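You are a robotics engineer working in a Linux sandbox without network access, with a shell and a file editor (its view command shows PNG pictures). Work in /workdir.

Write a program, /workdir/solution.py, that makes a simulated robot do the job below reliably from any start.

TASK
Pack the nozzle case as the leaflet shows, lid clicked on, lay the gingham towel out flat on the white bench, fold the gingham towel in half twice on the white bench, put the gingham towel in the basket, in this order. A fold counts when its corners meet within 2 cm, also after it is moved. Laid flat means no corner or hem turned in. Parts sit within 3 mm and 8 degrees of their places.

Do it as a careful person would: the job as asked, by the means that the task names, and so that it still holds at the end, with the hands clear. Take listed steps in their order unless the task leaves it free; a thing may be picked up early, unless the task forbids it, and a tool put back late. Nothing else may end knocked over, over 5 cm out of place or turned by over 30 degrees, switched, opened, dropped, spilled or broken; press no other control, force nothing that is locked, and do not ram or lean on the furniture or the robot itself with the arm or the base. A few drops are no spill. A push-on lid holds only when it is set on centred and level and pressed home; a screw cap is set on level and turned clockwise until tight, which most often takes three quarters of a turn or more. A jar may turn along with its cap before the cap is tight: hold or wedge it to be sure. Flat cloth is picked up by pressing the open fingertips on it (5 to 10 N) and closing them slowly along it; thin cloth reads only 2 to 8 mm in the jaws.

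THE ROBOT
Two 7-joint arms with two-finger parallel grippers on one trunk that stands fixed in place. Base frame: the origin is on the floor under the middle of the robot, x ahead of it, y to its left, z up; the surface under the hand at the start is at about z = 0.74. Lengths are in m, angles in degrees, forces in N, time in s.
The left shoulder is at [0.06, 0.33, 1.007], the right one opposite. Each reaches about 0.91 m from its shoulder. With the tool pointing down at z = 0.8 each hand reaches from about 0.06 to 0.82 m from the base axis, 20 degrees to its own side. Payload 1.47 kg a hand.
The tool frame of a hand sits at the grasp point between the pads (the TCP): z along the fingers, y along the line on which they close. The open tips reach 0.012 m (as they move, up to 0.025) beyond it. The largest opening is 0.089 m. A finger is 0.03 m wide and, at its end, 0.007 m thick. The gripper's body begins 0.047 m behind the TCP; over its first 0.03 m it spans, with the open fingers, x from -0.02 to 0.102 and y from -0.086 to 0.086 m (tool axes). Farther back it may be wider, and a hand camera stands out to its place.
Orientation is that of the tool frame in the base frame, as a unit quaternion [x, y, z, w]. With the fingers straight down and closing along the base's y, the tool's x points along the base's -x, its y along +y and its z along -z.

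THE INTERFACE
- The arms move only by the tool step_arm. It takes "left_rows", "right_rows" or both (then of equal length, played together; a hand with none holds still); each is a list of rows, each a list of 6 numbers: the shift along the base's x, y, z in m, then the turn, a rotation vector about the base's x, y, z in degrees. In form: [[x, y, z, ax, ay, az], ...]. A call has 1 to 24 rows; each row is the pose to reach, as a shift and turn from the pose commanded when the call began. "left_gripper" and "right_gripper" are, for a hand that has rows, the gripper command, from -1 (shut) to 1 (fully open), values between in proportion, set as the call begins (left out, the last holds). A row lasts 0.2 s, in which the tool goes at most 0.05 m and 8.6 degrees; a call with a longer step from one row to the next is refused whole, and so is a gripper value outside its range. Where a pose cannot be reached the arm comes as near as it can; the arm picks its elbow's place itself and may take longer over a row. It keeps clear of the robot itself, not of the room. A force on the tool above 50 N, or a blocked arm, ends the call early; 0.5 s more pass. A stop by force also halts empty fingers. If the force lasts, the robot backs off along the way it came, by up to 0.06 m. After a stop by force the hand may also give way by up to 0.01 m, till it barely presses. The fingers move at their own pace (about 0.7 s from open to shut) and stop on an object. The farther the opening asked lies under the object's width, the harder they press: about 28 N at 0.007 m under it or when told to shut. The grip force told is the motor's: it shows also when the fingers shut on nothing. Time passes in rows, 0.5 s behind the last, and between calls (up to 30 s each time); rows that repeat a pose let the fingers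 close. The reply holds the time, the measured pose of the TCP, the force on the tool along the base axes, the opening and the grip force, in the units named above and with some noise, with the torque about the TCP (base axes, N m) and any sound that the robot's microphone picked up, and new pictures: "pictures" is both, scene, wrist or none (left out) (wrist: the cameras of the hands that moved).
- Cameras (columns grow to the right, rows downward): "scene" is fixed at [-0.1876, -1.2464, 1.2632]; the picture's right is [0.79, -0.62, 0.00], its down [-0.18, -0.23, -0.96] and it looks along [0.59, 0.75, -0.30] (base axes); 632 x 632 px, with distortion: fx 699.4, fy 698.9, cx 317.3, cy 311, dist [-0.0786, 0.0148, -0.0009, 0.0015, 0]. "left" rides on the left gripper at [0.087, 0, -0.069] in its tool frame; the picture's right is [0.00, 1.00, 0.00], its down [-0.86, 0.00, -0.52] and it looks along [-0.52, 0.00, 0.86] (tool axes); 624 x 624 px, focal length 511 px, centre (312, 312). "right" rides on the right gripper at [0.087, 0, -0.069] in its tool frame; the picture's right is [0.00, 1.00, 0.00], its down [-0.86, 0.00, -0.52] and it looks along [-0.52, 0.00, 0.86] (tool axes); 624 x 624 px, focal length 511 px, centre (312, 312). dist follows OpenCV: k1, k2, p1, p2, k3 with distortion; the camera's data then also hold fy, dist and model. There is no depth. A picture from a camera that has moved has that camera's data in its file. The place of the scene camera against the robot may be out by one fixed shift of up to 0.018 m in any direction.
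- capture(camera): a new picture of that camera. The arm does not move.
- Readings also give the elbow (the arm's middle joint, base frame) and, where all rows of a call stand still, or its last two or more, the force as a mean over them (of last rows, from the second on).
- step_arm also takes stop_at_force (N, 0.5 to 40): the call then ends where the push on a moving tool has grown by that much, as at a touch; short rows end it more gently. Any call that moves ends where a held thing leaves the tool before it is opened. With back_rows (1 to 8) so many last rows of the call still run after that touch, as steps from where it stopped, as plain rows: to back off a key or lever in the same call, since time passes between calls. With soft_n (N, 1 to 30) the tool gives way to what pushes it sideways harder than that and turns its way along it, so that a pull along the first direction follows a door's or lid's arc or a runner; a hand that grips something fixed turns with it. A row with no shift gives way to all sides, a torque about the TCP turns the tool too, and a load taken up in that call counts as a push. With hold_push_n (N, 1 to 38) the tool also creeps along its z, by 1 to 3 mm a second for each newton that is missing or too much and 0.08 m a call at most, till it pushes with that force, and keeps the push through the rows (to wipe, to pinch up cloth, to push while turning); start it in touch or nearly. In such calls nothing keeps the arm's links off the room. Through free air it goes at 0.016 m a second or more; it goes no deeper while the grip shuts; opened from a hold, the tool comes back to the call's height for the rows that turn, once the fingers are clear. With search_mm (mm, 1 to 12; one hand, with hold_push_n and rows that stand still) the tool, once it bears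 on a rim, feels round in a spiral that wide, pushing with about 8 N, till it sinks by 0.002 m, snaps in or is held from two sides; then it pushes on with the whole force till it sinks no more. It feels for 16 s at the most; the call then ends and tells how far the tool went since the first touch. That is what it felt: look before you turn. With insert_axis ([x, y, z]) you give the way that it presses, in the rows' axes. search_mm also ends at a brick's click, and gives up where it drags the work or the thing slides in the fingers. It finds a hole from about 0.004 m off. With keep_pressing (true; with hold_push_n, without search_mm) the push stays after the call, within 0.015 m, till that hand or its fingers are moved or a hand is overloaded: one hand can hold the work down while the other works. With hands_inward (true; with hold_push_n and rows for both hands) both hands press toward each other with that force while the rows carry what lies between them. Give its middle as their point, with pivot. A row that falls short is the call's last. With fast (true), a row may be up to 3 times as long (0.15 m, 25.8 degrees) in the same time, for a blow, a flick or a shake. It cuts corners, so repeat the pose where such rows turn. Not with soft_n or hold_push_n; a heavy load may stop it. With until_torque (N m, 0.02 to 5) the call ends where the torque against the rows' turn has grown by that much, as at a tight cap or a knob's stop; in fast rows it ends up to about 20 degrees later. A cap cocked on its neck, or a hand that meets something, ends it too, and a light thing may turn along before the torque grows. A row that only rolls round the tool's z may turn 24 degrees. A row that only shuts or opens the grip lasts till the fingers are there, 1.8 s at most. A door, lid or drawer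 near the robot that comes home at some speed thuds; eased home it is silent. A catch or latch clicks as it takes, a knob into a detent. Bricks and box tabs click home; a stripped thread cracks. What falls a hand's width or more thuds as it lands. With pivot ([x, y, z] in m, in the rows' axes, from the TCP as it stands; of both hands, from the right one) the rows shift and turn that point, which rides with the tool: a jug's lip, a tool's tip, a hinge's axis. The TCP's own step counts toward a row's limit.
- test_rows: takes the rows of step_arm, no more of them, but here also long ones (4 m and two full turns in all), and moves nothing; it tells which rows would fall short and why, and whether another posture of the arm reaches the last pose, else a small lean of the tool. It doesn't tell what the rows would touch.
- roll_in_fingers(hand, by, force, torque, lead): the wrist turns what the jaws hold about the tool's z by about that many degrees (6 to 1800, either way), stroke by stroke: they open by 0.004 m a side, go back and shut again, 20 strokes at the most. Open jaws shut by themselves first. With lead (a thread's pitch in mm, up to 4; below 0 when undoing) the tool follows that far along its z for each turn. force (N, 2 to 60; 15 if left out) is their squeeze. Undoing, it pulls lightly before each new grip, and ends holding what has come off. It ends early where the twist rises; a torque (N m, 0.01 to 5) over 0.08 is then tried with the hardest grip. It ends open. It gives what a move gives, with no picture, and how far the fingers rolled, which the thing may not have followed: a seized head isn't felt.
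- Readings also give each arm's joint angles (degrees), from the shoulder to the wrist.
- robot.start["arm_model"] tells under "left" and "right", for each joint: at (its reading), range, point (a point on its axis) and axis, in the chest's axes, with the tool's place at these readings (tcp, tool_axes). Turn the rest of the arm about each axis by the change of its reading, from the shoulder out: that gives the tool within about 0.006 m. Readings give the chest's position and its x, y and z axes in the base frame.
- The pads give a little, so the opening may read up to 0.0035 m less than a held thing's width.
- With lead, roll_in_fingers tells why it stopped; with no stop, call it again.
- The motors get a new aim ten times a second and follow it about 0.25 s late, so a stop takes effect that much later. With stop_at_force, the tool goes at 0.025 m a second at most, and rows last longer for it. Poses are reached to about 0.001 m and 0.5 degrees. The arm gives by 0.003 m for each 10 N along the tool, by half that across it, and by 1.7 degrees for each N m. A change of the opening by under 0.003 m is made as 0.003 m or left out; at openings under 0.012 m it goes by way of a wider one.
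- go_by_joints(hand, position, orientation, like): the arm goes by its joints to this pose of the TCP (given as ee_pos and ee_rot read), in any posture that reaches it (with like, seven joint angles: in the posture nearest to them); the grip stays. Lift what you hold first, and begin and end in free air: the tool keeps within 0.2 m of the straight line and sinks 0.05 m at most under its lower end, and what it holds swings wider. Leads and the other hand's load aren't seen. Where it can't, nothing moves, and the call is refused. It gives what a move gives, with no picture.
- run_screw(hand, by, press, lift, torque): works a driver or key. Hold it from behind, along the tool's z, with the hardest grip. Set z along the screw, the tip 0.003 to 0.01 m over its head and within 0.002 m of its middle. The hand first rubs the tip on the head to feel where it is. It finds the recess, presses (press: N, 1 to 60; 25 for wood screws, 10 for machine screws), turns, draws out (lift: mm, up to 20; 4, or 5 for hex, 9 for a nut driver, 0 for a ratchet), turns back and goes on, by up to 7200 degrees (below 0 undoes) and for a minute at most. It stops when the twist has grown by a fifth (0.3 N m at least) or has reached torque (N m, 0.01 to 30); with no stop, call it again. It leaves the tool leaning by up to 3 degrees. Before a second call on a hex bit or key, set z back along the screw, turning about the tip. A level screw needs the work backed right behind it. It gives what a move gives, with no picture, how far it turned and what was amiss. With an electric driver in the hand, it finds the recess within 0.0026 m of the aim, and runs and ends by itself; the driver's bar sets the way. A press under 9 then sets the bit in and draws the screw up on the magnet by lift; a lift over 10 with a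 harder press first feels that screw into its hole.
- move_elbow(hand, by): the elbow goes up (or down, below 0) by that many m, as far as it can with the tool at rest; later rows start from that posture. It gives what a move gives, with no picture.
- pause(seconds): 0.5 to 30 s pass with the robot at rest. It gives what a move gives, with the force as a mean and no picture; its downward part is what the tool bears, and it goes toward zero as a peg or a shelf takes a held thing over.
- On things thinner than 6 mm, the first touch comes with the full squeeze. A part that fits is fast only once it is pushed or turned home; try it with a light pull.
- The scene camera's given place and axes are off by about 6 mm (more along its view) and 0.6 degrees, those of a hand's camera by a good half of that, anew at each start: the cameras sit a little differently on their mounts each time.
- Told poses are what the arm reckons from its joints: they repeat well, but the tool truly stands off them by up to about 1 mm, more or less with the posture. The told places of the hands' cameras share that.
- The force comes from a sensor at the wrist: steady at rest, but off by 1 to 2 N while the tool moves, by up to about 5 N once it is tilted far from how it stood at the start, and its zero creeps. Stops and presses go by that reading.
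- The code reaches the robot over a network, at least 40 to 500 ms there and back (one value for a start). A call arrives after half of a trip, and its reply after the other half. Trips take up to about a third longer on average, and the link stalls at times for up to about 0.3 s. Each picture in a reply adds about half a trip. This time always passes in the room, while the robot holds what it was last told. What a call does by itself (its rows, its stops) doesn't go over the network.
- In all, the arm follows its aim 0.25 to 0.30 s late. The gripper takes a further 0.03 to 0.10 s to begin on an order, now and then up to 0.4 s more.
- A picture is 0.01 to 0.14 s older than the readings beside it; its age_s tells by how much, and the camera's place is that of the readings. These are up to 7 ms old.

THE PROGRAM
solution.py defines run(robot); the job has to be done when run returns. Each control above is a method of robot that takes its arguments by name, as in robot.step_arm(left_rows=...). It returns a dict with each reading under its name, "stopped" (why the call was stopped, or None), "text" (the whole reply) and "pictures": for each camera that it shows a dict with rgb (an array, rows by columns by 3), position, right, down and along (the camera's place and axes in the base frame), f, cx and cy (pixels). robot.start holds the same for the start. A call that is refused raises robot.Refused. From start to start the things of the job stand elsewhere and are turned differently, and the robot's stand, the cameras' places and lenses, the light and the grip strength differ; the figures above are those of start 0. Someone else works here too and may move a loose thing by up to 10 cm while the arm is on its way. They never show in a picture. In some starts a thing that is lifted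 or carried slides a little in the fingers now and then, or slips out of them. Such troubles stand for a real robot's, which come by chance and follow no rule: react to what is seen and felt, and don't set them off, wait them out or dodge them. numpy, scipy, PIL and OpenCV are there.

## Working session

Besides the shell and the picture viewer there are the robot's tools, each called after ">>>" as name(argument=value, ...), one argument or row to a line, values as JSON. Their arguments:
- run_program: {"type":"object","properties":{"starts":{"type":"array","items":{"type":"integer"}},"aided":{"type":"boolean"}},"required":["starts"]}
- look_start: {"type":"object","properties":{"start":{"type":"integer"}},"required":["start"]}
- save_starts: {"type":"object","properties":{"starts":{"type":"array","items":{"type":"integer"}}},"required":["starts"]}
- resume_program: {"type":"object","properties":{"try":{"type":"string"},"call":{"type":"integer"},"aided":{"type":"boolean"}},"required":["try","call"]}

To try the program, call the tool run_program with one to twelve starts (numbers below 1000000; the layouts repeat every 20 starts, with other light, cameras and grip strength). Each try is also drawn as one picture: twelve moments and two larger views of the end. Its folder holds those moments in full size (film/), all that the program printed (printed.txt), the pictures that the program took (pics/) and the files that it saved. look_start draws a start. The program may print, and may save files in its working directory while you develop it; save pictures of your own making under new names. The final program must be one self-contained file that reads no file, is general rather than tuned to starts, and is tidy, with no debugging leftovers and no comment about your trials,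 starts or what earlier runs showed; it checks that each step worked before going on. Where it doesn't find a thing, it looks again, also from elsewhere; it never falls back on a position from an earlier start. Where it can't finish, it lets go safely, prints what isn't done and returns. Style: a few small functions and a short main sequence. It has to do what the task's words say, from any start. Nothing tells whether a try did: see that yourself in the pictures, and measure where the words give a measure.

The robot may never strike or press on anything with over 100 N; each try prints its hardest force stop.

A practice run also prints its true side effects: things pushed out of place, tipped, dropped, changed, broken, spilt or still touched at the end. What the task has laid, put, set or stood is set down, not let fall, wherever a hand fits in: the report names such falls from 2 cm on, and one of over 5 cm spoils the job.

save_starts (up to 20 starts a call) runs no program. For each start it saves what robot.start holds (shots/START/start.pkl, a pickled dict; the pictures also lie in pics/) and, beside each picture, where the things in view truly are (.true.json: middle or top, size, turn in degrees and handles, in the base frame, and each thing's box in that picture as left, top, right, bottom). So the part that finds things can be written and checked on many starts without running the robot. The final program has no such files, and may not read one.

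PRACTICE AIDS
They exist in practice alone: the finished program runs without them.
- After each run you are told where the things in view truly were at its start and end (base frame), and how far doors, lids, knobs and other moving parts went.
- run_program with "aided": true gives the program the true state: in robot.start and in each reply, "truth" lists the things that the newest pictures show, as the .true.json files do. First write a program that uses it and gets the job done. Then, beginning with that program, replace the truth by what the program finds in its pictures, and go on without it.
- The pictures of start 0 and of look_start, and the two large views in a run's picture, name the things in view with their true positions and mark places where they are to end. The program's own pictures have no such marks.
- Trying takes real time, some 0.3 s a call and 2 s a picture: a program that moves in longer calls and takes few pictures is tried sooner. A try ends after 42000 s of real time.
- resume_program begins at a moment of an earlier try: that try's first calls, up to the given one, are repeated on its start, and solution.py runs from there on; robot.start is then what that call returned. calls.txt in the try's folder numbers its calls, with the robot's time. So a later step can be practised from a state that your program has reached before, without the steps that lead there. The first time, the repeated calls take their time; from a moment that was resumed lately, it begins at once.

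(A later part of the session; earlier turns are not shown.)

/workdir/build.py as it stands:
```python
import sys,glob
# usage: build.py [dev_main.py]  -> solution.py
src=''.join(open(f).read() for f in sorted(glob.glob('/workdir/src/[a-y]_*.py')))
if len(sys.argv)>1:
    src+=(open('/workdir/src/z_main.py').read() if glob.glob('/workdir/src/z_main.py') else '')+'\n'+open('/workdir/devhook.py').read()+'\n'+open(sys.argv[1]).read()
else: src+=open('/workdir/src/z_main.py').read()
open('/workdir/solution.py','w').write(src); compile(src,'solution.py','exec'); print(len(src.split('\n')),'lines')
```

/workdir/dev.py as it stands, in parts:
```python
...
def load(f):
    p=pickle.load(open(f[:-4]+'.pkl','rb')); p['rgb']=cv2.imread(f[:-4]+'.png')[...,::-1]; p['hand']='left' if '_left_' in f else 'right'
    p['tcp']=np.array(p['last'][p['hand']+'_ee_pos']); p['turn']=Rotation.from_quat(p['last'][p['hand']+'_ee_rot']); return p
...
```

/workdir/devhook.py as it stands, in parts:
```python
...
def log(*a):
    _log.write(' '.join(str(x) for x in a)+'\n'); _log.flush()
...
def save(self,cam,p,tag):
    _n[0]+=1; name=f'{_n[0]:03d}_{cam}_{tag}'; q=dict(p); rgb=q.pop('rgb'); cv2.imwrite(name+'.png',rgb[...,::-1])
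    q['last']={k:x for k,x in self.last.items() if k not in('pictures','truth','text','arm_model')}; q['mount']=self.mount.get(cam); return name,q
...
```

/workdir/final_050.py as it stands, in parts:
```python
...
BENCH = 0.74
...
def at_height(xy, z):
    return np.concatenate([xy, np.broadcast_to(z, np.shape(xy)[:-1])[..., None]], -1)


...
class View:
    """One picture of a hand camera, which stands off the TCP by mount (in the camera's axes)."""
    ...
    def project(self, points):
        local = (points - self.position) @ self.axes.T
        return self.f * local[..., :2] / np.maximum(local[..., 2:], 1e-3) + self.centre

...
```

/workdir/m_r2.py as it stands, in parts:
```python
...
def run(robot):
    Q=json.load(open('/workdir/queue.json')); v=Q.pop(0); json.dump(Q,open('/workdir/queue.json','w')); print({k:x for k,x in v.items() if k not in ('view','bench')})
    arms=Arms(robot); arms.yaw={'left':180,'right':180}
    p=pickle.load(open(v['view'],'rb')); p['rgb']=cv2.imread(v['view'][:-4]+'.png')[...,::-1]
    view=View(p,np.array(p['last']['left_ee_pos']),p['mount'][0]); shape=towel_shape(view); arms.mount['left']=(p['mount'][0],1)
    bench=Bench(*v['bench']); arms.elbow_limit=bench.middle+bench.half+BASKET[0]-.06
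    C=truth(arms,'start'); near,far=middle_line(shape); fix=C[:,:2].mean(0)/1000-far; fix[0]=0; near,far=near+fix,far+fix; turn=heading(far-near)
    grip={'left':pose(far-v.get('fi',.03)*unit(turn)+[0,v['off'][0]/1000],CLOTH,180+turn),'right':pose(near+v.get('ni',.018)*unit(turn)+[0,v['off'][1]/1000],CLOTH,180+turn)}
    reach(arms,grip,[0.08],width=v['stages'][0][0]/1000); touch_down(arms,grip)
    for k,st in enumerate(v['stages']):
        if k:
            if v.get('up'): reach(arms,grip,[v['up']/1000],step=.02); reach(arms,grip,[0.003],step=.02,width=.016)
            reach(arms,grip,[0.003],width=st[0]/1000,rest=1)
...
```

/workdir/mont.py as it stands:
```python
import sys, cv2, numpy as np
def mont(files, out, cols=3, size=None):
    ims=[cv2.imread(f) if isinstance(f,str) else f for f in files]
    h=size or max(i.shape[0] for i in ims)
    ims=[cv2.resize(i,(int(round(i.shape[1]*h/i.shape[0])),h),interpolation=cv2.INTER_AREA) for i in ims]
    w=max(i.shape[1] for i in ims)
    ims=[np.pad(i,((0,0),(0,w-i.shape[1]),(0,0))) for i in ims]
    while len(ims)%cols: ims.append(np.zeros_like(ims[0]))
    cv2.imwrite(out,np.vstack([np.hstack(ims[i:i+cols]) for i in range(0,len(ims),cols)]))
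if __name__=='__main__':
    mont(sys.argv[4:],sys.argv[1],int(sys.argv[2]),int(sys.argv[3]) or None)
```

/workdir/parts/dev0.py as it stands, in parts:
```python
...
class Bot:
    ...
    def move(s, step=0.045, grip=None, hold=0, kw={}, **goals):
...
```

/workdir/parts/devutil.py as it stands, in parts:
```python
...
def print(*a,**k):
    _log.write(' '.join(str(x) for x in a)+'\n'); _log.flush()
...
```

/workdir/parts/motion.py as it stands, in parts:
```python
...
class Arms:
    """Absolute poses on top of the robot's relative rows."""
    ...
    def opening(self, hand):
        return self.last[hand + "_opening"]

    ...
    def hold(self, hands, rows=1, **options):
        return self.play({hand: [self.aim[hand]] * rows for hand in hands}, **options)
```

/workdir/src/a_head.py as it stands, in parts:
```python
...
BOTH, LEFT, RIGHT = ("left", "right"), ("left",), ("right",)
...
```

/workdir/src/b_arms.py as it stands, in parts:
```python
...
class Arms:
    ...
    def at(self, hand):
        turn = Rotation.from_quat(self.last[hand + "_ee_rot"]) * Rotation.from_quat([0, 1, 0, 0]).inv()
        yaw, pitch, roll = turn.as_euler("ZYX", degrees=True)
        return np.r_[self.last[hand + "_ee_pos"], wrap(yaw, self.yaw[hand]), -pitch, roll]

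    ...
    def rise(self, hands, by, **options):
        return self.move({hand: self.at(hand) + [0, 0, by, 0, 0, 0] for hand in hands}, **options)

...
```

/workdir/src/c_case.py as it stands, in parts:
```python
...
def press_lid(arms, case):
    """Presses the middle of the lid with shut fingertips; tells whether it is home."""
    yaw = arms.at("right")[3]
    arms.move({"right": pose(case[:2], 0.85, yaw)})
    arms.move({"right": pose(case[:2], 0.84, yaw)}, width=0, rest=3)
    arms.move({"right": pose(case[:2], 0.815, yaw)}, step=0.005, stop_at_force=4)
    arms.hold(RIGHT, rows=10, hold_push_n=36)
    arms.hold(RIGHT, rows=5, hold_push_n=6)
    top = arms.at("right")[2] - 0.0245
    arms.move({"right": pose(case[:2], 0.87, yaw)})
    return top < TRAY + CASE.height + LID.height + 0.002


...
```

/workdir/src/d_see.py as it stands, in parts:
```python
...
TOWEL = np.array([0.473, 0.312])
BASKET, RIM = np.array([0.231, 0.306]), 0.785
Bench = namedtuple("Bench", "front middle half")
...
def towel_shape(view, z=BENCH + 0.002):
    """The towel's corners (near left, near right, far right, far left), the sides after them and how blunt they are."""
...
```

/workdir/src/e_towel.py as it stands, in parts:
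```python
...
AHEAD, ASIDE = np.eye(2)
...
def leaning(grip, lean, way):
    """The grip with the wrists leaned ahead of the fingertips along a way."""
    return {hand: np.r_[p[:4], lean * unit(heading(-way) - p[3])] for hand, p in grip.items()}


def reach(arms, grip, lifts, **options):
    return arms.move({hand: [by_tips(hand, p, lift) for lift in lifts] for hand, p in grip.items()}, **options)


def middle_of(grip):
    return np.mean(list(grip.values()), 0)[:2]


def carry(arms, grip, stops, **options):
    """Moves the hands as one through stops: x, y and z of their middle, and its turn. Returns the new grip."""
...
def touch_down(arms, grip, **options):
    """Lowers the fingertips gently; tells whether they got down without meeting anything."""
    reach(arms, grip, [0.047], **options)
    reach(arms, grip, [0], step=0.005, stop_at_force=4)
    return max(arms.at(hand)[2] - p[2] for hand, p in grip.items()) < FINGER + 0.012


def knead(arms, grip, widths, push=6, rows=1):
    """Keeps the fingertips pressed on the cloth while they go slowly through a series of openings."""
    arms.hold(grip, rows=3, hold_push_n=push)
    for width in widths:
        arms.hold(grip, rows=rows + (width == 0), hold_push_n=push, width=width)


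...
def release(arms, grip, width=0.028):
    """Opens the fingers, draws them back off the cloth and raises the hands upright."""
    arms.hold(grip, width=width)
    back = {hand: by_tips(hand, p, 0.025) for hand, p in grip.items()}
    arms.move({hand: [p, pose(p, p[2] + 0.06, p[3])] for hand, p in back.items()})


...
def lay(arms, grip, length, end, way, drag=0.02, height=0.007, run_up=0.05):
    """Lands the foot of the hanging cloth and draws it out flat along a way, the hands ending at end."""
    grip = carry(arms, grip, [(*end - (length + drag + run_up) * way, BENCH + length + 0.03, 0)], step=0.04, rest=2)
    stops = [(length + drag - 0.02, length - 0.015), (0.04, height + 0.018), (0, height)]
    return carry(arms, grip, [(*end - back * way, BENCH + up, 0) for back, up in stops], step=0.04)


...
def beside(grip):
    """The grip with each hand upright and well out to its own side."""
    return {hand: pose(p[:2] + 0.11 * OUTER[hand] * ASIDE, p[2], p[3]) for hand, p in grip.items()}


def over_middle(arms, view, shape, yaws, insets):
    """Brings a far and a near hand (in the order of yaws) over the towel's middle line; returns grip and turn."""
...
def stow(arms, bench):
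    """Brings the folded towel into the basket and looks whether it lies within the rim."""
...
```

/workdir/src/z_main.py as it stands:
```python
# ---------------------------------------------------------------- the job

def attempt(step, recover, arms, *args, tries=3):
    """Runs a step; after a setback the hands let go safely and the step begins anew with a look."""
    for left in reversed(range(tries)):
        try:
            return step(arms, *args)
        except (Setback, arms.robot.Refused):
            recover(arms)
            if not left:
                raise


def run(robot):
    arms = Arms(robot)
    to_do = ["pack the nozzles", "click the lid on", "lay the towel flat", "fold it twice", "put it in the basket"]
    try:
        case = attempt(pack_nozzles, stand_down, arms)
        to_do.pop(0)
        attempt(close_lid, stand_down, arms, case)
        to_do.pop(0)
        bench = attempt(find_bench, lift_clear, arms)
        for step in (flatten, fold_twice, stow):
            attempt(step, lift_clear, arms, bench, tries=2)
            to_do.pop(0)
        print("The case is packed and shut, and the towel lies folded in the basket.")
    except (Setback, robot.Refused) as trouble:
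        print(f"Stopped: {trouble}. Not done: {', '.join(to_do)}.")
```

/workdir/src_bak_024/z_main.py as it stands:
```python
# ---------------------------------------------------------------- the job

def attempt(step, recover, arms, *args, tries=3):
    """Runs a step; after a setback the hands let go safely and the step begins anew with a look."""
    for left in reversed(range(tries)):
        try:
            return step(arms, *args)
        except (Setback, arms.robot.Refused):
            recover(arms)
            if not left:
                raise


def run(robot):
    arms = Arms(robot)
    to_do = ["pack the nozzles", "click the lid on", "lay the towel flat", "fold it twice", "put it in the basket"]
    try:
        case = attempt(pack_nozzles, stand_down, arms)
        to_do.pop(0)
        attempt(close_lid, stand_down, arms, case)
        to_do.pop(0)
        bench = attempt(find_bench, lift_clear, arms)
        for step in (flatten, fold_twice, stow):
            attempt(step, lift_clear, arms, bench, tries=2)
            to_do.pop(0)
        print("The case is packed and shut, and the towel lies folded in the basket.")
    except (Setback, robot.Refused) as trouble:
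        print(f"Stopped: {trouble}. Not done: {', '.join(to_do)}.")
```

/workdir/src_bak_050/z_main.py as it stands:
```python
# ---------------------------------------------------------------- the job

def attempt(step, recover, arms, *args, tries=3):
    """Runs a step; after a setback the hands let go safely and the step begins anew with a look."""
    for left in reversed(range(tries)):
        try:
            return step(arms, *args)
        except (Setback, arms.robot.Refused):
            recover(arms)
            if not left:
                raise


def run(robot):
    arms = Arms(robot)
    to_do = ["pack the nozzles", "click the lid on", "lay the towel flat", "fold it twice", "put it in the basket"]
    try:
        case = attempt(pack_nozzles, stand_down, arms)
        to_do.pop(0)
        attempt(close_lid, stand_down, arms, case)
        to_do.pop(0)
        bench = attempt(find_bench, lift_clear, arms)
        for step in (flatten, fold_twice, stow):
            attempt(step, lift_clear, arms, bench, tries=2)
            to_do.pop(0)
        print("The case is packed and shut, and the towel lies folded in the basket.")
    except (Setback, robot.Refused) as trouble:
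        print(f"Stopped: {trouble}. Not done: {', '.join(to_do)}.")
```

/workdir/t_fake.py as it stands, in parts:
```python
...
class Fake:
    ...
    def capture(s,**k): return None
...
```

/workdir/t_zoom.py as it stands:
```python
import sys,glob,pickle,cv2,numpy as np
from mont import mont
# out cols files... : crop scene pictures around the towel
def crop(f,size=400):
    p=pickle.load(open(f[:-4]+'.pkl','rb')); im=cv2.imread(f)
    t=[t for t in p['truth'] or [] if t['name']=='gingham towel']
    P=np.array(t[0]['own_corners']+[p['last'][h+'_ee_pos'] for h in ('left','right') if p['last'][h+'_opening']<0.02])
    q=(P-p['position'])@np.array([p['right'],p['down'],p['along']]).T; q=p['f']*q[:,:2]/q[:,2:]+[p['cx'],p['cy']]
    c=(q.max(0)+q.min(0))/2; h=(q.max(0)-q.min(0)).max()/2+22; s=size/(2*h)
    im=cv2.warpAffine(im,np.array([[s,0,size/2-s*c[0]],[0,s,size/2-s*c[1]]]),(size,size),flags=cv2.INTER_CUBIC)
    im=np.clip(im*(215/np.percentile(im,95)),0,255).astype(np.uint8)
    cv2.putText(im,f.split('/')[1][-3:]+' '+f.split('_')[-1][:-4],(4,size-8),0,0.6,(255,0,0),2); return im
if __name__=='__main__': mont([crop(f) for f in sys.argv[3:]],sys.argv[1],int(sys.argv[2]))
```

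```bash
cd /workdir && cat > t_pk.py <<'E'
import sys,glob,pickle,cv2,numpy as np
from mont import mont
from t_zoom import crop
exec(open('/workdir/final_050.py').read())
def top(f,half=(150,130),size=400):
    p=pickle.load(open(f[:-4]+'.pkl','rb')); p['rgb']=cv2.imread(f)[...,::-1]
    v=View(p,np.array(p['last']['left_ee_pos']),p['mount'][0]); t=[t for t in p['truth'] if t['name']=='gingham towel'][0]
    c=np.array(t['centre'][:2]); n=size; h=max(half)/1000
    g=np.mgrid[:n,:n].transpose(1,2,0)/n*2-1; pts=at_height(c-g*h,BENCH+.006)
    im=cv2.remap(cv2.imread(f),np.float32(v.project(pts)),None,cv2.INTER_CUBIC); im=np.clip(im*(215/np.percentile(im,95)),0,255).astype(np.uint8)
    for k,q in enumerate(t['own_corners']):
        u=((c-q[:2])/h+1)/2*n; cv2.putText(im,str(k),(int(u[1])-3,int(u[0])+3),0,.35,(255,0,0),1)
    cv2.putText(im,f.split('/')[1][-4:]+' '+f.split('/')[-1][:3],(4,size-8),0,0.6,(255,0,0),2); return im
if __name__=='__main__':
    ims=[]
    for d in sys.argv[2:]:
        F=sorted(glob.glob(f'runs/{d}/*.png')); k=max(i for i,f in enumerate(F) if 'laid2' in f)
        ims+=[crop(F[k-2]),crop(F[k-1]),crop(F[k]),top(F[k+1])]
    mont(ims,sys.argv[1],4)
E
python3 t_pk.py v/a.png 050_start1216 050_start1202 050_start1204 050_start1214
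```

```text
(no output)
```

View /workdir/v/a.png

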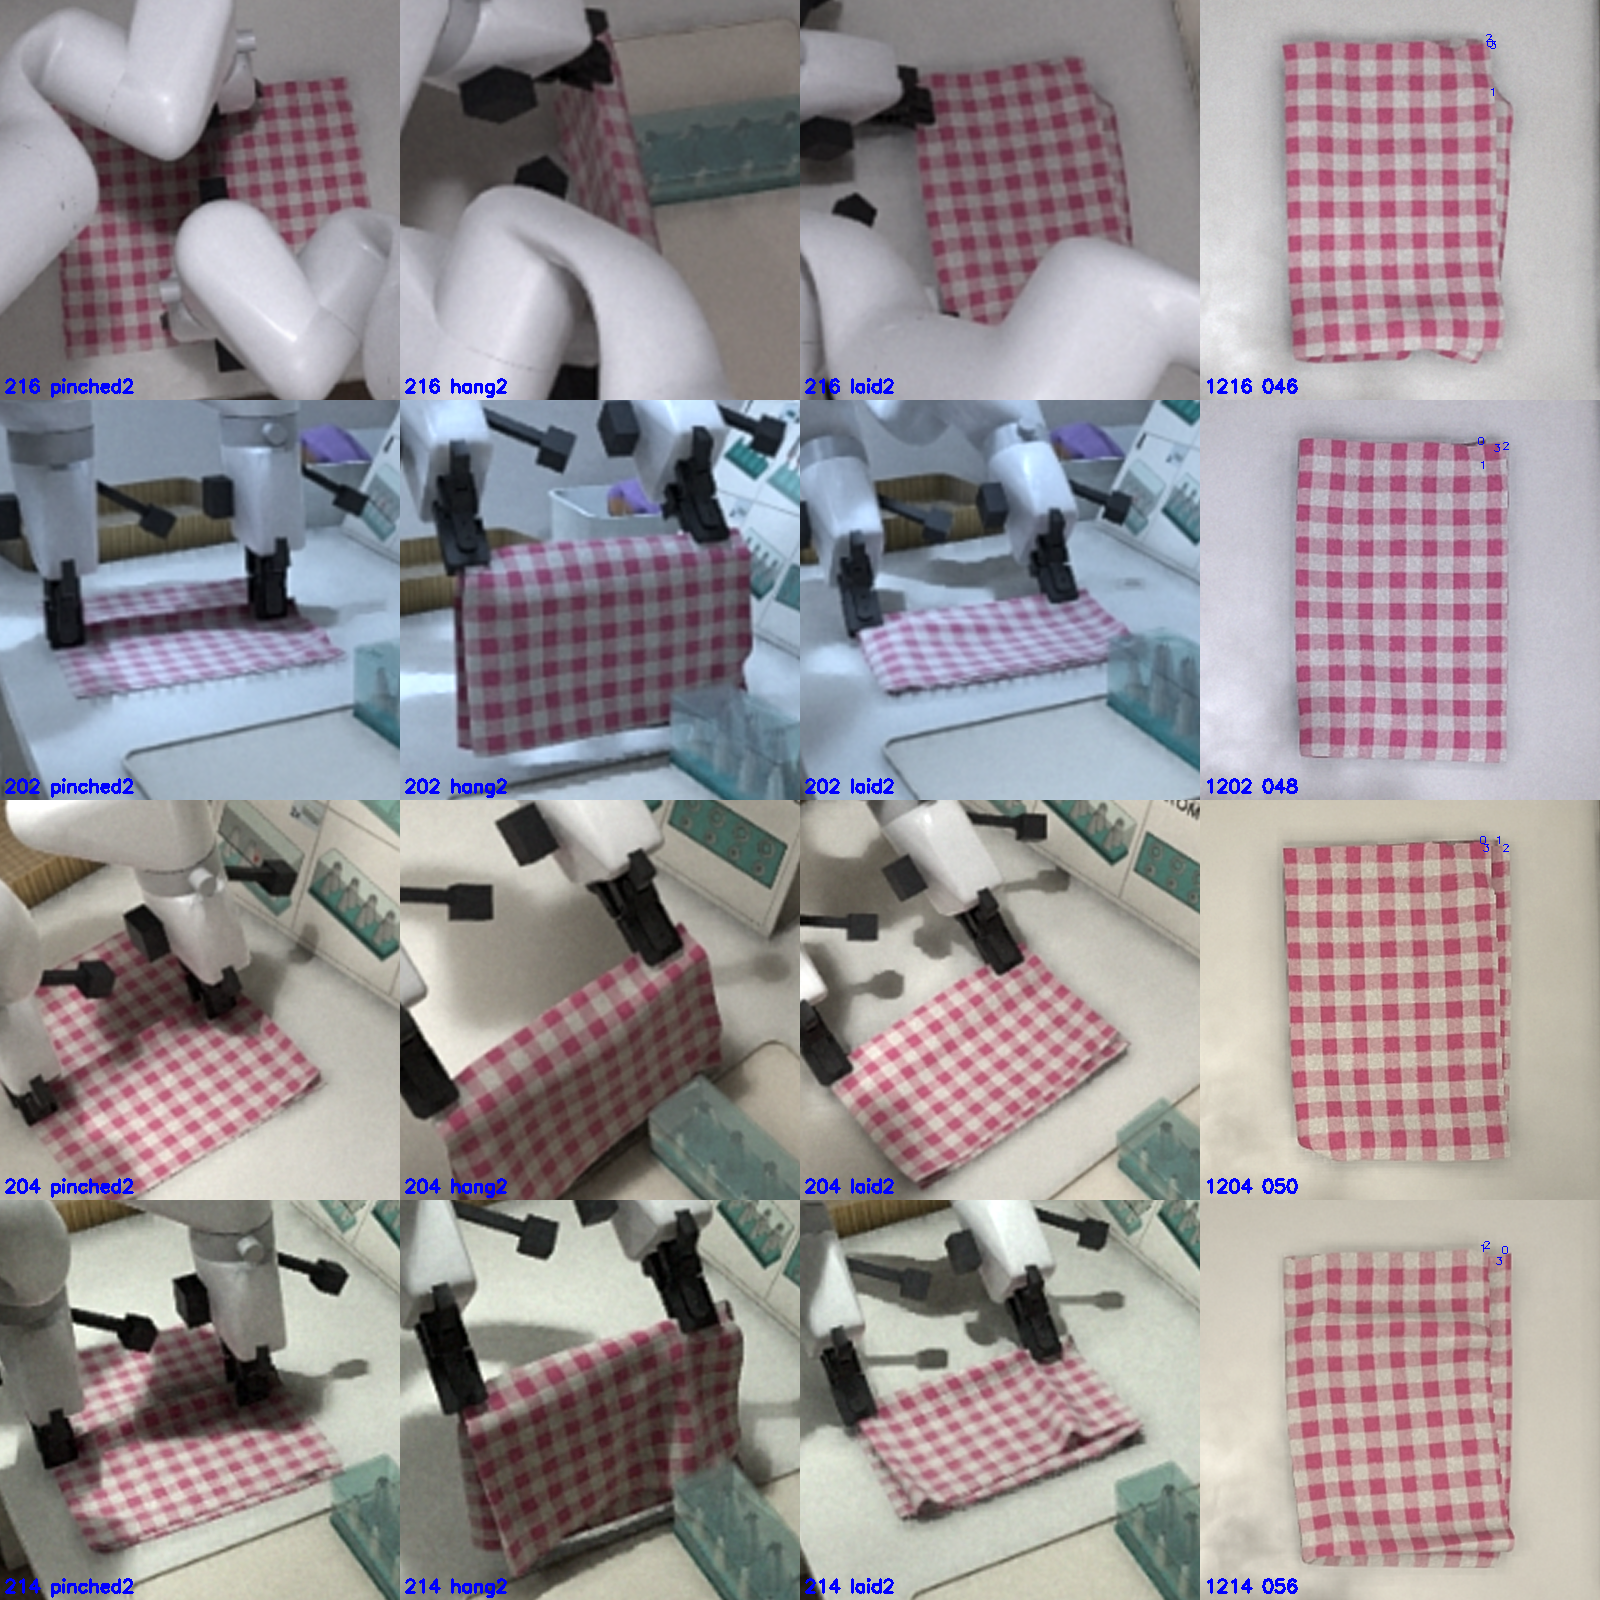

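```bash
cd /workdir && cat > sump.py <<'E'
import sys,glob,pickle,re,numpy as np
# fold 2: draw-in of each corner in the pinch, and results
def C(f):
    p=pickle.load(open(f,'rb')); t=[t for t in p['truth'] or [] if t['name']=='gingham towel']
    return (np.array(t[0]['own_corners'])*1000 if t else None),p['last']
def sp(c): return '%2.0f/%2.0f'%tuple(max(np.linalg.norm((a-b)[:k]) for a in c for b in c) for k in (2,3))
def row(v): return ' '.join('%3d'%round(x) for x in v)
for d in sorted(glob.glob(f'runs/{sys.argv[1]}_*')):
    F=sorted(glob.glob(d+'/*.pkl'))
    for k,f in enumerate(F):
        if 'pinched2' in f:
            a,_=C(F[k-1]); b,l=C(f); mid=a.mean(0)
            s=f"{d[-4:]} x0 {row(a[:,0]-mid[0])} z0 {row(a[:,2]-740)} off {l['left_ee_pos'][1]*1000-mid[1]:4.1f} in {l['left_ee_pos'][0]*1000-mid[0]:3.0f} | draw {row((b-a)[:,1]*np.sign(mid[1]-a[:,1]))} dx {row((b-a)[:,0])}"
            if k+3<len(F) and 'hang2' in F[k+1]:
                h,l=C(F[k+1]); e,_=C(F[k+3]); s+=f" o{l['left_opening']*1000:.1f},{l['right_opening']*1000:.1f} | hz {row(h[:,2]-740)} | {sp(e)}"
            print(s)
E
python3 sump.py 050
```

```text
1200 x0   1  -3  -1   2 z0   2   1   1  11 off -1.5 in -27 | draw  15  15  10  10 dx   4   4  -1  -1 o4.8,4.0 | hz  22  19  21  33 |  9/13
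1202 x0   4  -1  -2  -1 z0   2   2   3   6 off -0.5 in -26 | draw  16  16  13  13 dx   4   5   0   0 o4.0,2.4 | hz  24  23  20  35 | 22/23
1204 x0   4   2  -4  -2 z0   2   1   4  13 off  1.2 in -26 | draw  15  15  12  12 dx   4   3   2   1 o3.6,2.5 | hz  27  25  25  40 | 18/21
1206 x0   3   1  -5   2 z0   2   1   5   7 off -0.4 in -26 | draw  17  18  14  13 dx   5   6   2   0 o3.1,2.4 | hz  27  25  24  43 | 16/17
1207 x0   2   4  -4  -2 z0   2   2   4   9 off -0.1 in -26 | draw  17  16  13  14 dx   6   5   2   2 o4.7,2.1 | hz  20  22  22  33 |  9/13
1210 x0   6   0  -4  -2 z0   1   1   2   7 off  0.1 in -26 | draw  17  16  10  11 dx   5   6   1  -1 o4.3,2.7 | hz  22  23  22  34 | 11/14
1211 x0   3  -1  -2   0 z0   2   2   6   7 off  0.0 in -26 | draw  17  18  14  14 dx   4   4   1   1 o4.1,1.9 | hz  25  24  22  33 | 12/14
1214 x0   5   6  -1  -9 z0   1   2  18  11 off -1.9 in -29 | draw   7  12  14  13 dx   0   0   6   6
1214 x0   0   2   2  -6 z0   1   2  20  11 off -1.5 in -30 | draw  12  11  14  16 dx   2   1   8   7 o6.4,2.9 | hz  22  39  23  23 | 16/21
1216 x0   7  -2  -2  -2 z0   9   9   1  12 off  1.6 in -24 | draw  15  16  16  17 dx   4   6   2   1 o3.6,2.3 | hz  25  11  35  37 | 40/40
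1217 x0   4  -3  -1   0 z0   1   1   3   9 off -1.1 in -26 | draw  16  16  10  10 dx   4   5   0   0
1217 x0   1  -3   2  -1 z0   1   1   3   6 off -1.5 in -32 | draw  14  13   5   4 dx   3   4  -1  -2 o4.0,4.4 | hz  25  21  21  34 | 15/15
1218 x0   4  -2  -4   2 z0   8   6   5   9 off -1.4 in -25 | draw  17  17  12  12 dx   7   8   2   0 o3.2,2.4 | hz  21  22  21  36 |  9/13
```

```bash
cd /workdir && head -5 runs/050_start1210/calls.txt | cut -c1-200; grep -n " 19[6-9]\.\| 20[0-9]\.\| 21[0-5]\." runs/050_start1210/calls.txt | cut -c1-170; cat runs/050_start1210/printed.txt; ls runs/050_start1210/film runs/050_start1210/pics | head -30
```

```text
1 5.7 s step_arm
2 6.9 s step_arm
3 7.8 s step_arm
4 9.5 s step_arm
5 10.4 s step_arm
137:137 196.2 s step_arm
138:138 197.1 s step_arm
139:139 198.7 s step_arm
140:140 201.0 s step_arm
141:141 202.6 s step_arm
142:142 203.7 s step_arm
143:143 205.2 s step_arm
144:144 206.2 s step_arm
145:145 207.1 s step_arm
146:146 208.5 s step_arm
147:147 210.2 s step_arm
148:148 212.9 s step_arm
149:149 214.6 s step_arm
150:150 215.4 s step_arm
The case is packed and shut, and the towel lies folded in the basket.
runs/050_start1210/film:
00_0s.png
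01_32s.png
02_68s.png
03_90s.png
04_128s.png
05_180s.png
06_251s.png
07_356s.png
08_456s.png
09_495s.png
10_538s.png
11_555s.png

runs/050_start1210/pics:
000_left.json
000_left.png
000_right.json
000_right.png
000_scene.json
000_scene.png
004_right.json
004_right.png
007_right.json
007_right.png
010_right.json
010_right.png
018_right.json
018_right.png
026_right.json
```

```bash
cd /workdir && cat > m_l1.py <<'E'
def noz(arms,tag):
    r=arms.robot.capture(camera='scene'); cv2.imwrite(tag+'.png',r['pictures']['scene']['rgb'][...,::-1])
    print(tag,np.round(arms.at('right')[:3],4),arms.last['right_contact_force'],[(t['name'][:1]+t['name'][-3:],t['centre'],t['tilt']) for t in r['truth'] if 'small' in t['name'] or 'case' in t['name']])
def run(robot):
    arms=Arms(robot); arms.yaw['right']=88; noz(arms,'start')
    over=np.array([0.5592,-0.2822,0.86,87.6974,0,0]); case=np.array([0.5595,-0.276,-2.3026])
    arms.move({"right": [over, over - [0, 0, 0.045, 0, 0, 0]]}, step=0.025); noz(arms,'over')
    arms.move({"right": over - [0, 0, 0.075, 0, 0, 0]}, step=0.003, stop_at_force=4); noz(arms,'down')
    arms.hold(RIGHT, rows=4, hold_push_n=12); noz(arms,'push12')
E
python3 build.py m_l1.py
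```

```text
1135 lines
```

>>> resume_program(
  try="050_start1210",
  call=138,
  aided=true,
)

```text
start 1210: the program ran to its end; ended at 204 s after 7 calls; force stops 0; side effects: nz lid is still touched; picture: runs/051_start1210/film.png
truly, at the start (base frame, m): nozzle case middle [0.554, -0.278, 0.76], turned -92.0 degrees; large piping nozzle middle [0.472, -0.21, 0.764], turned -92.0 degrees; large piping nozzle middle [0.405, -0.25, 0.764], turned -92.0 degrees; large piping nozzle middle [0.468, -0.296, 0.764], turned -92.0 degrees; large piping nozzle middle [0.401, -0.336, 0.764], turned -92.0 degrees; small piping nozzle middle [0.407, -0.207, 0.759], turned -92.0 degrees; small piping nozzle middle [0.47, -0.253, 0.759], turned -92.0 degrees; small piping nozzle middle [0.403, -0.293, 0.759], turned -92.0 degrees; small piping nozzle middle [0.466, -0.339, 0.759], turned -92.0 degrees; nozzle case lid middle [0.639, -0.281, 0.769], turned -92.0 degrees; gingham towel middle [0.504, 0.073, 0.762], its own corners [[0.491, 0.097, 0.741], [0.573, -0.05, 0.745], [0.424, -0.032, 0.741], [0.467, 0.243, 0.761]], 21% lying open; white bench top [0.646, 0.095, 0.74], turned -90.0 degrees; draining tray middle [0.514, -0.276, 0.744], turned -92.0 degrees; nozzle leaflet middle [0.805, 0.079, 0.873], turned -83.0 degrees; basket middle [0.479, 0.448, 0.762], turned -85.0 degrees
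truly, at the end (base frame, m): nozzle case middle [0.56, -0.277, 0.76], turned -93.0 degrees; large piping nozzle middle [0.574, -0.221, 0.776], turned -92.0 degrees; large piping nozzle middle [0.571, -0.295, 0.776], turned -90.0 degrees; large piping nozzle middle [0.573, -0.259, 0.776], turned -92.0 degrees; large piping nozzle middle [0.57, -0.333, 0.776], turned -93.0 degrees; small piping nozzle middle [0.548, -0.22, 0.771], turned -92.0 degrees; small piping nozzle middle [0.544, -0.295, 0.771], turned -92.0 degrees; small piping nozzle middle [0.544, -0.332, 0.771], turned -93.0 degrees; small piping nozzle middle [0.547, -0.258, 0.771], turned -92.0 degrees; nozzle case lid middle [0.561, -0.277, 0.776], turned -93.0 degrees; gingham towel middle [0.504, 0.073, 0.762], its own corners [[0.491, 0.097, 0.741], [0.573, -0.05, 0.745], [0.424, -0.032, 0.741], [0.467, 0.243, 0.761]], 21% lying open; white bench top [0.646, 0.095, 0.74], turned -90.0 degrees; draining tray middle [0.517, -0.276, 0.744], turned -92.0 degrees; nozzle leaflet middle [0.805, 0.079, 0.873], turned -83.0 degrees; basket middle [0.479, 0.448, 0.762], turned -85.0 degrees
start [ 0.5582 -0.3113  0.8593] [0.6, -0.1, -0.2] [('nase', [0.559, -0.277, 0.76], 0), ('szle', [0.548, -0.221, 0.771], 0), ('szle', [0.543, -0.295, 0.771], 0), ('szle', [0.543, -0.332, 0.771], 0), ('szle', [0.546, -0.259, 0.771], 0), ('nlid', [0.558, -0.306, 0.837], 0)]
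over [ 0.5591 -0.2834  0.8157] [0.5, -0.1, -0.2] [('nase', [0.559, -0.277, 0.76], 0), ('szle', [0.548, -0.221, 0.771], 0), ('szle', [0.543, -0.295, 0.771], 0), ('szle', [0.543, -0.332, 0.771], 0), ('szle', [0.546, -0.259, 0.771], 0), ('nlid', [0.559, -0.277, 0.793], 0)]
down [ 0.56   -0.2827  0.799 ] [0.4, -0.1, 0.8] [('nase', [0.56, -0.277, 0.76], 0), ('szle', [0.548, -0.221, 0.771], 0), ('szle', [0.544, -0.295, 0.771], 0), ('szle', [0.543, -0.332, 0.771], 0), ('szle', [0.546, -0.259, 0.771], 0), ('nlid', [0.56, -0.277, 0.777], 0)]
push12 [ 0.5604 -0.2822  0.7984] [-2.1, -0.1, 11.0] [('nase', [0.56, -0.277, 0.76], 0), ('szle', [0.548, -0.22, 0.771], 0), ('szle', [0.544, -0.295, 0.771], 0), ('szle', [0.544, -0.332, 0.771], 0), ('szle', [0.547, -0.258, 0.771], 0), ('nlid', [0.56, -0.277, 0.776], 0)]
```

```bash
cd /workdir && cat > m_l1.py <<'E'
def noz(arms,tag):
    r=arms.robot.capture(camera='scene')
    print(tag,np.round(arms.at('right')[:3],4),arms.last['right_contact_force'],[x for x in arms.last['text'].split('\n') if x.startswith('heard')],[(t['name'][:1]+t['name'][-3:],t['centre'][0],t['foot_top_z'][0],t['tilt']) for t in r['truth'] if 'small' in t['name'] or 'case' in t['name']])
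def run(robot):
    arms=Arms(robot); arms.yaw['right']=88; noz(arms,'start')
    arms.hold(RIGHT, rows=5, hold_push_n=6); noz(arms,'push6')
    arms.rise(RIGHT,0.04); noz(arms,'up')
E
python3 build.py m_l1.py
```

```text
1133 lines
```

>>> resume_program(
  try="050_start1210",
  call=148,
  aided=true,
)

```text
start 1210: the program ran to its end; ended at 216 s after 5 calls; force stops 0; side effects: none; picture: runs/052_start1210/film.png
truly, at the start (base frame, m): nozzle case middle [0.554, -0.278, 0.76], turned -92.0 degrees; large piping nozzle middle [0.472, -0.21, 0.764], turned -92.0 degrees; large piping nozzle middle [0.405, -0.25, 0.764], turned -92.0 degrees; large piping nozzle middle [0.468, -0.296, 0.764], turned -92.0 degrees; large piping nozzle middle [0.401, -0.336, 0.764], turned -92.0 degrees; small piping nozzle middle [0.407, -0.207, 0.759], turned -92.0 degrees; small piping nozzle middle [0.47, -0.253, 0.759], turned -92.0 degrees; small piping nozzle middle [0.403, -0.293, 0.759], turned -92.0 degrees; small piping nozzle middle [0.466, -0.339, 0.759], turned -92.0 degrees; nozzle case lid middle [0.639, -0.281, 0.769], turned -92.0 degrees; gingham towel middle [0.504, 0.073, 0.762], its own corners [[0.491, 0.097, 0.741], [0.573, -0.05, 0.745], [0.424, -0.032, 0.741], [0.467, 0.243, 0.761]], 21% lying open; white bench top [0.646, 0.095, 0.74], turned -90.0 degrees; draining tray middle [0.514, -0.276, 0.744], turned -92.0 degrees; nozzle leaflet middle [0.805, 0.079, 0.873], turned -83.0 degrees; basket middle [0.479, 0.448, 0.762], turned -85.0 degrees
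truly, at the end (base frame, m): nozzle case middle [0.563, -0.276, 0.76], turned -93.0 degrees; large piping nozzle middle [0.577, -0.221, 0.776], turned -93.0 degrees; large piping nozzle middle [0.574, -0.295, 0.776], turned -92.0 degrees; large piping nozzle middle [0.576, -0.257, 0.776], turned -94.0 degrees; large piping nozzle middle [0.573, -0.332, 0.776], turned -94.0 degrees; small piping nozzle middle [0.551, -0.219, 0.771], turned -68.0 degrees; small piping nozzle middle [0.566, -0.279, 0.761], turned -32.0 degrees; small piping nozzle middle [0.565, -0.315, 0.761], turned -40.0 degrees; small piping nozzle middle [0.558, -0.259, 0.776], turned -104.0 degrees; nozzle case lid middle [0.563, -0.276, 0.776], turned -93.0 degrees; gingham towel middle [0.504, 0.073, 0.762], its own corners [[0.491, 0.097, 0.741], [0.573, -0.05, 0.745], [0.424, -0.032, 0.741], [0.467, 0.243, 0.761]], 21% lying open; white bench top [0.646, 0.095, 0.74], turned -90.0 degrees; draining tray middle [0.519, -0.275, 0.744], turned -92.0 degrees; nozzle leaflet middle [0.805, 0.079, 0.873], turned -83.0 degrees; basket middle [0.479, 0.448, 0.762], turned -85.0 degrees
start [ 0.5653 -0.2759  0.825 ] [-6.7, -1.0, 34.9] ['heard: snap'] [('nase', 0.567, 0.744, 0), ('szle', 0.556, 0.756, 0), ('szle', 0.57, 0.746, 101), ('szle', 0.569, 0.746, 101), ('szle', 0.562, 0.757, 37), ('nlid', 0.567, 0.75, 0)]
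push6 [ 0.5623 -0.2755  0.8254] [2.8, 0.0, 5.9] [] [('nase', 0.564, 0.744, 0), ('szle', 0.552, 0.756, 0), ('szle', 0.567, 0.747, 101), ('szle', 0.566, 0.747, 101), ('szle', 0.559, 0.758, 37), ('nlid', 0.564, 0.75, 0)]
up [ 0.5593 -0.2766  0.8609] [0.9, 0.2, 0.0] [] [('nase', 0.563, 0.744, 0), ('szle', 0.551, 0.756, 0), ('szle', 0.566, 0.747, 101), ('szle', 0.565, 0.747, 101), ('szle', 0.558, 0.758, 37), ('nlid', 0.563, 0.75, 0)]
```

```bash
cd /workdir && cat > m_l1.py <<'E'
def noz(arms,tag):
    r=arms.robot.capture(camera='scene')
    print(tag,np.round(arms.at('right')[:3],4),arms.last['right_contact_force'],[x for x in arms.last['text'].split('\n') if x.startswith('heard')],[(t['centre'][0],t['tilt']) for t in r['truth'] if 'small' in t['name'] or 'case' in t['name']])
def run(robot):
    arms=Arms(robot); arms.yaw['right']=88; print(list(arms.last))
    for f in (8,15,21,27,32,37):
        arms.hold(RIGHT, rows=4, hold_push_n=f); noz(arms,'push%d'%f)
    print(arms.last['text'][-600:])
    arms.hold(RIGHT, rows=5, hold_push_n=6); noz(arms,'push6')
    arms.rise(RIGHT,0.04); noz(arms,'up')
E
python3 build.py m_l1.py
```

```text
1136 lines
```

>>> resume_program(
  try="050_start1210",
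  call=147,
  aided=true,
)

```text
start 1210: the program ran to its end; ended at 223 s after 16 calls; force stops 0; side effects: none; picture: runs/053_start1210/film.png
truly, at the start (base frame, m): nozzle case middle [0.554, -0.278, 0.76], turned -92.0 degrees; large piping nozzle middle [0.472, -0.21, 0.764], turned -92.0 degrees; large piping nozzle middle [0.405, -0.25, 0.764], turned -92.0 degrees; large piping nozzle middle [0.468, -0.296, 0.764], turned -92.0 degrees; large piping nozzle middle [0.401, -0.336, 0.764], turned -92.0 degrees; small piping nozzle middle [0.407, -0.207, 0.759], turned -92.0 degrees; small piping nozzle middle [0.47, -0.253, 0.759], turned -92.0 degrees; small piping nozzle middle [0.403, -0.293, 0.759], turned -92.0 degrees; small piping nozzle middle [0.466, -0.339, 0.759], turned -92.0 degrees; nozzle case lid middle [0.639, -0.281, 0.769], turned -92.0 degrees; gingham towel middle [0.504, 0.073, 0.762], its own corners [[0.491, 0.097, 0.741], [0.573, -0.05, 0.745], [0.424, -0.032, 0.741], [0.467, 0.243, 0.761]], 21% lying open; white bench top [0.646, 0.095, 0.74], turned -90.0 degrees; draining tray middle [0.514, -0.276, 0.744], turned -92.0 degrees; nozzle leaflet middle [0.805, 0.079, 0.873], turned -83.0 degrees; basket middle [0.479, 0.448, 0.762], turned -85.0 degrees
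truly, at the end (base frame, m): nozzle case middle [0.562, -0.276, 0.76], turned -93.0 degrees; large piping nozzle middle [0.576, -0.22, 0.776], turned -92.0 degrees; large piping nozzle middle [0.572, -0.294, 0.776], turned -90.0 degrees; large piping nozzle middle [0.574, -0.258, 0.776], turned -92.0 degrees; large piping nozzle middle [0.571, -0.332, 0.776], turned -93.0 degrees; small piping nozzle middle [0.55, -0.22, 0.771], turned -92.0 degrees; small piping nozzle middle [0.546, -0.294, 0.771], turned -92.0 degrees; small piping nozzle middle [0.545, -0.331, 0.771], turned -93.0 degrees; small piping nozzle middle [0.548, -0.258, 0.771], turned -92.0 degrees; nozzle case lid middle [0.562, -0.276, 0.776], turned -93.0 degrees; gingham towel middle [0.504, 0.073, 0.762], its own corners [[0.491, 0.097, 0.741], [0.573, -0.05, 0.745], [0.424, -0.032, 0.741], [0.467, 0.243, 0.761]], 21% lying open; white bench top [0.646, 0.095, 0.74], turned -90.0 degrees; draining tray middle [0.515, -0.276, 0.744], turned -92.0 degrees; nozzle leaflet middle [0.805, 0.079, 0.873], turned -83.0 degrees; basket middle [0.479, 0.448, 0.762], turned -85.0 degrees
['stopped', 'text', 'time_s', 'left_ee_pos', 'left_ee_rot', 'left_contact_force', 'left_wrist_torque', 'left_opening', 'left_gripper_force', 'left_joint angles', 'left_elbow', 'right_ee_pos', 'right_ee_rot', 'right_contact_force', 'right_wrist_torque', 'right_opening', 'right_gripper_force', 'right_joint angles', 'right_elbow', "right joints allow a turn about the tool's z of", 'chest position', 'chest axes', 'stopped in row 5 (right hand)', 'truth', 'pictures', 'arm_model']
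push8 [ 0.5607 -0.276   0.8263] [-1.0, 0.0, 7.7] [] [(0.561, 0), (0.549, 0), (0.545, 0), (0.544, 0), (0.547, 0), (0.561, 0)]
push15 [ 0.5613 -0.2761  0.8253] [-3.9, -0.1, 15.0] ['heard: snap'] [(0.562, 0), (0.55, 0), (0.546, 0), (0.545, 0), (0.549, 0), (0.562, 0)]
push21 [ 0.5621 -0.2758  0.8249] [-4.4, -0.8, 20.1] [] [(0.563, 0), (0.551, 0), (0.547, 0), (0.546, 0), (0.549, 0), (0.563, 0)]
push27 [ 0.5631 -0.2758  0.8249] [-7.1, -0.4, 27.8] [] [(0.564, 0), (0.552, 0), (0.548, 0), (0.547, 0), (0.55, 0), (0.564, 0)]
push32 [ 0.5641 -0.2758  0.825 ] [-6.5, -1.2, 30.8] [] [(0.565, 0), (0.553, 0), (0.549, 0), (0.548, 0), (0.552, 0), (0.565, 0)]
push37 [ 0.5652 -0.2757  0.8248] [-7.1, -0.8, 35.5] [] [(0.566, 0), (0.554, 0), (0.55, 0), (0.55, 0), (0.553, 0), (0.566, 0)]
8, 112.9, -1.8, 75.4, -150.5]
left_elbow: [0.073, 0.333, 1.3042]
right_ee_pos: [0.5652, -0.2757, 0.8248]
right_ee_rot: [-0.693, 0.72, -0.004, 0.007]
right_contact_force: [-7.1, -0.8, 35.5]
right_mean force: [-8.45, -0.43, 36.32]
right_wrist_torque: [-0.1, 0.27, 0.01]
right_opening: 0.0
right_gripper_force: 21.6
right_joint angles: [39.1, 21.6, -34.6, 119.0, 17.9, 43.5, 85.7]
right_elbow: [0.1939, -0.2599, 1.263]
right joints allow a turn about the tool's z of: [110.0, -280.0]
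chest position: [-0.0006, 0.0001, 1.0068]
chest axes: [[1.0, 0.0, 0.0008], [0.0, 1.0, -0.0003], [-0.0008, 0.0003, 1.0]]
push6 [ 0.5622 -0.2755  0.8253] [2.6, 0.0, 6.0] [] [(0.563, 0), (0.551, 0), (0.547, 0), (0.547, 0), (0.55, 0), (0.563, 0)]
up [ 0.5586 -0.2761  0.8607] [0.7, 0.2, 0.1] [] [(0.562, 0), (0.55, 0), (0.546, 0), (0.545, 0), (0.548, 0), (0.562, 0)]
```

```bash
cd /workdir && python3 - <<'E'
def sub(f,a,b):
    s=open(f).read(); assert s.count(a)==1,(f,a); open(f,'w').write(s.replace(a,b))
sub('src/c_case.py','''    """Presses the middle of the lid with shut fingertips; tells whether it is home."""''','''    """Presses the middle of the lid with shut fingertips, ever harder till it snaps; tells whether it is home."""''')
sub('src/c_case.py','''    arms.hold(RIGHT, rows=10, hold_push_n=36)
''','''    for push in (8, 14, 20, 26, 32, 38):
        arms.hold(RIGHT, rows=4, hold_push_n=push)
        if "snap" in arms.last["text"]:
            break
''')
E
grep -h "heard" runs/050_*/log.txt | sed 's/.*heard/heard/' | sort | uniq -c; grep -h "heard" runs/050_start1218/log.txt | cut -c1-200
cat > q2.py <<'E'
import json,sys,re,glob
# q2.py RUNDIR variant... : appends to the queue and prints the call to resume from
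d='/workdir/runs/'+sys.argv[1]; L=open(d+'/log.txt').read().split('\n')
k=[i for i,l in enumerate(L) if l.startswith('STEP fold_again')][0]; t=L[k].split()[-1]
view=[l.split()[1] for l in L[:k] if l.startswith('LOOK') and 'left' in l][-1]
bench=[[float(x) for x in re.findall(r'-?\d\.\d+',l)] for l in L if 'free_bench' in l][-1]
right=(sorted(glob.glob(d+'/*_right_*.pkl')) or [None])[-1]
Q=json.load(open('/workdir/queue.json'))
json.dump(Q+[dict(eval('dict('+a+')'),view=f'{d}/{view}.pkl',bench=bench,right=right) for a in sys.argv[2:]],open('/workdir/queue.json','w'))
print(sys.argv[1],[l.split()[0] for l in open(d+'/calls.txt') if l.split()[1]==t])
E
cat > m_f2.py <<'E'
import json
def truth(arms,tag):
    r=arms.robot.capture(camera='scene'); name,q=save(arms,'scene',r['pictures']['scene'],tag); q['truth']=r.get('truth'); pickle.dump(q,open(name+'.pkl','wb'))
    T=[t for t in r.get('truth') or [] if t['name']=='gingham towel']
    return np.array(T[0]['own_corners'])*1000 if T else np.zeros((4,3))
def tell(arms,tag):
    C=truth(arms,tag); R=(C-C.mean(0)).round().astype(int)
    print(tag,'%.0f/%.0f'%tuple(max(np.linalg.norm((a-b)[:k]) for a in C for b in C) for k in (2,3)),'y',*R[:,1],'x',*R[:,0],'z',*(C[:,2]-740).round().astype(int),'o',*['%.1f'%(arms.opening(h)*1000) for h in BOTH])
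exec(open('/workdir/f2var.py').read())
def run(robot):
    Q=json.load(open('/workdir/queue.json')); v=Q.pop(0); json.dump(Q,open('/workdir/queue.json','w')); print({k:x for k,x in v.items() if k not in ('view','bench','right')})
    arms=Arms(robot); arms.yaw={'left':180,'right':180}
    p=pickle.load(open(v['view'],'rb')); p['rgb']=cv2.imread(v['view'][:-4]+'.png')[...,::-1]
    view=View(p,np.array(p['last']['left_ee_pos']),p['mount'][0]); shape=towel_shape(view); arms.mount['left']=(p['mount'][0],1)
    if v['right']: arms.mount['right']=(pickle.load(open(v['right'],'rb'))['mount'][0],1)
    bench=Bench(*v['bench']); arms.elbow_limit=bench.middle+bench.half+BASKET[0]-.06
    try: fold2(arms,bench,view,shape,v)
    except Setback as e: print('SETBACK',e); return
    if v.get('stow'): stow(arms,bench); tell(arms,'basket')
E
cat > f2var.py <<'E'
def shut(arms,grip,widths,push=8,ease=True):
    knead(arms,grip,widths,push)
    if ease: arms.hold(grip,rows=4,hold_push_n=2); arms.hold(grip,rows=2,width=0)
def fold2(arms,bench,view,shape,v):
    length=TOWEL[1]/2-0.02
    grip,turn=over_middle(arms,view,shape,{"left":180,"right":180},v.get('insets',(0.03,0.011)))
    grip={h:p+[0,v.get('off',0)/1000,0,0,0,0] for h,p in grip.items()}
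    far,near={'left':grip['left']},{'right':grip['right']}
    if v.get('seed') is None:
        touch_down(arms,grip); shut(arms,grip,(.035,.026,.017))
    else:
        touch_down(arms,near); shut(arms,near,(.035,.026,.017)); reach(arms,near,[v['seed']],step=.01)
        w=v.get('w',.043); arms.hold(LEFT,width=w,pictures='wrist'); cv2.imwrite('seed.png',arms.last['pictures']['left']['rgb'][...,::-1]); tell(arms,'seeded')
        touch_down(arms,far); shut(arms,far,np.arange(w-.008,.012,-.009),v.get('push',8))
        grip['left'][2]-=v.get('deeper',0)
    tell(arms,'pinched')
    reach(arms,grip,[0.02],step=0.02)
    grip=carry(arms,grip,[(*middle_of(grip),BENCH+length+0.035,-turn)],step=0.035,rest=2); tell(arms,'hang')
    end=np.array([bench.front+0.19,bench.middle-bench.half+length+0.08])
    grip=lay(arms,leaning(grip,45,ASIDE),length,end,ASIDE,drag=0.04,height=0.012,run_up=0.025)
    release(arms,grip,0.02); tell(arms,'fold2'); reach(arms,beside(grip),[0.12])
E
python3 build.py m_f2.py; echo '[]' > queue.json; python3 q2.py 050_start1216 "" "seed=.01" "seed=.025" "seed=.025,w=.072,deeper=.015"
```

```text
     12 heard: snap
    190.2 r[0.4543, -0.2445, 0.7954]y91 F[-3.0, 0.1, 10.5] o55.9 e[0.14, -0.32, 1.29]  {'hold_push_n': 12}  heard: snap
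1148 lines
050_start1216 ['266']
```

>>> resume_program(
  try="050_start1216",
  call=266,
  aided=true,
)

```text
start 1216: the program ran to its end; ended at 475 s after 21 calls; force stops 0; side effects: none; picture: runs/054_start1216/film.png
truly, at the start (base frame, m): nozzle case middle [0.601, -0.38, 0.76], turned -90.0 degrees; large piping nozzle middle [0.516, -0.315, 0.764], turned -90.0 degrees; large piping nozzle middle [0.451, -0.358, 0.764], turned -90.0 degrees; large piping nozzle middle [0.516, -0.401, 0.764], turned -90.0 degrees; large piping nozzle middle [0.451, -0.444, 0.764], turned -90.0 degrees; small piping nozzle middle [0.451, -0.315, 0.759], turned -90.0 degrees; small piping nozzle middle [0.516, -0.358, 0.759], turned -90.0 degrees; small piping nozzle middle [0.451, -0.401, 0.759], turned -90.0 degrees; small piping nozzle middle [0.516, -0.444, 0.759], turned -90.0 degrees; nozzle case lid middle [0.686, -0.38, 0.769], turned -90.0 degrees; gingham towel middle [0.554, -0.027, 0.762], its own corners [[0.541, -0.002, 0.741], [0.623, -0.15, 0.745], [0.474, -0.132, 0.741], [0.517, 0.143, 0.761]], 21% lying open; white bench top [0.696, -0.005, 0.74], turned -90.0 degrees; basket top [0.541, 0.351, 0.745], turned -99.0 degrees; draining tray middle [0.561, -0.38, 0.744], turned -90.0 degrees
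truly, at the end (base frame, m): nozzle case middle [0.612, -0.373, 0.76], turned -90.0 degrees; large piping nozzle middle [0.623, -0.317, 0.776], turned -94.0 degrees; large piping nozzle middle [0.624, -0.391, 0.776], turned -88.0 degrees; large piping nozzle middle [0.623, -0.354, 0.776], turned -93.0 degrees; large piping nozzle middle [0.623, -0.428, 0.776], turned -90.0 degrees; small piping nozzle middle [0.598, -0.317, 0.771], turned -90.0 degrees; small piping nozzle middle [0.598, -0.354, 0.771], turned -89.0 degrees; small piping nozzle middle [0.598, -0.391, 0.771], turned -90.0 degrees; small piping nozzle middle [0.598, -0.428, 0.771], turned -90.0 degrees; nozzle case lid middle [0.612, -0.373, 0.776], turned -90.0 degrees; gingham towel middle [0.544, -0.129, 0.744], its own corners [[0.66, -0.197, 0.742], [0.629, -0.197, 0.741], [0.662, -0.2, 0.745], [0.658, -0.203, 0.755]], 26% lying open; white bench top [0.696, -0.005, 0.74], turned -90.0 degrees; nozzle leaflet middle [0.901, -0.041, 0.873], turned -83.0 degrees; draining tray middle [0.566, -0.379, 0.744], turned -90.0 degrees; basket middle [0.541, 0.351, 0.762], turned -99.0 degrees; purple t-shirt middle [0.858, 0.381, 0.776], its own corners (two of the hem, then the upper outer ends) [[0.862, 0.301, 0.745], [0.855, 0.374, 0.745], [0.959, 0.426, 0.745], [0.78, 0.329, 0.745]], the middle of its top edge [0.886, 0.464, 0.749], 20% lying open
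{}
pinched 280/280 y 137 139 -136 -141 x 4 -2 0 -2 z 10 9 1 8 o 4.3 2.3
hang 30/32 y 0 8 4 -14 x 3 -16 8 5 z 31 22 37 32 o 4.0 2.3
fold2 33/33 y 2 2 -1 -4 x 8 -23 10 6 z 2 1 5 15 o 20.0 20.3
```

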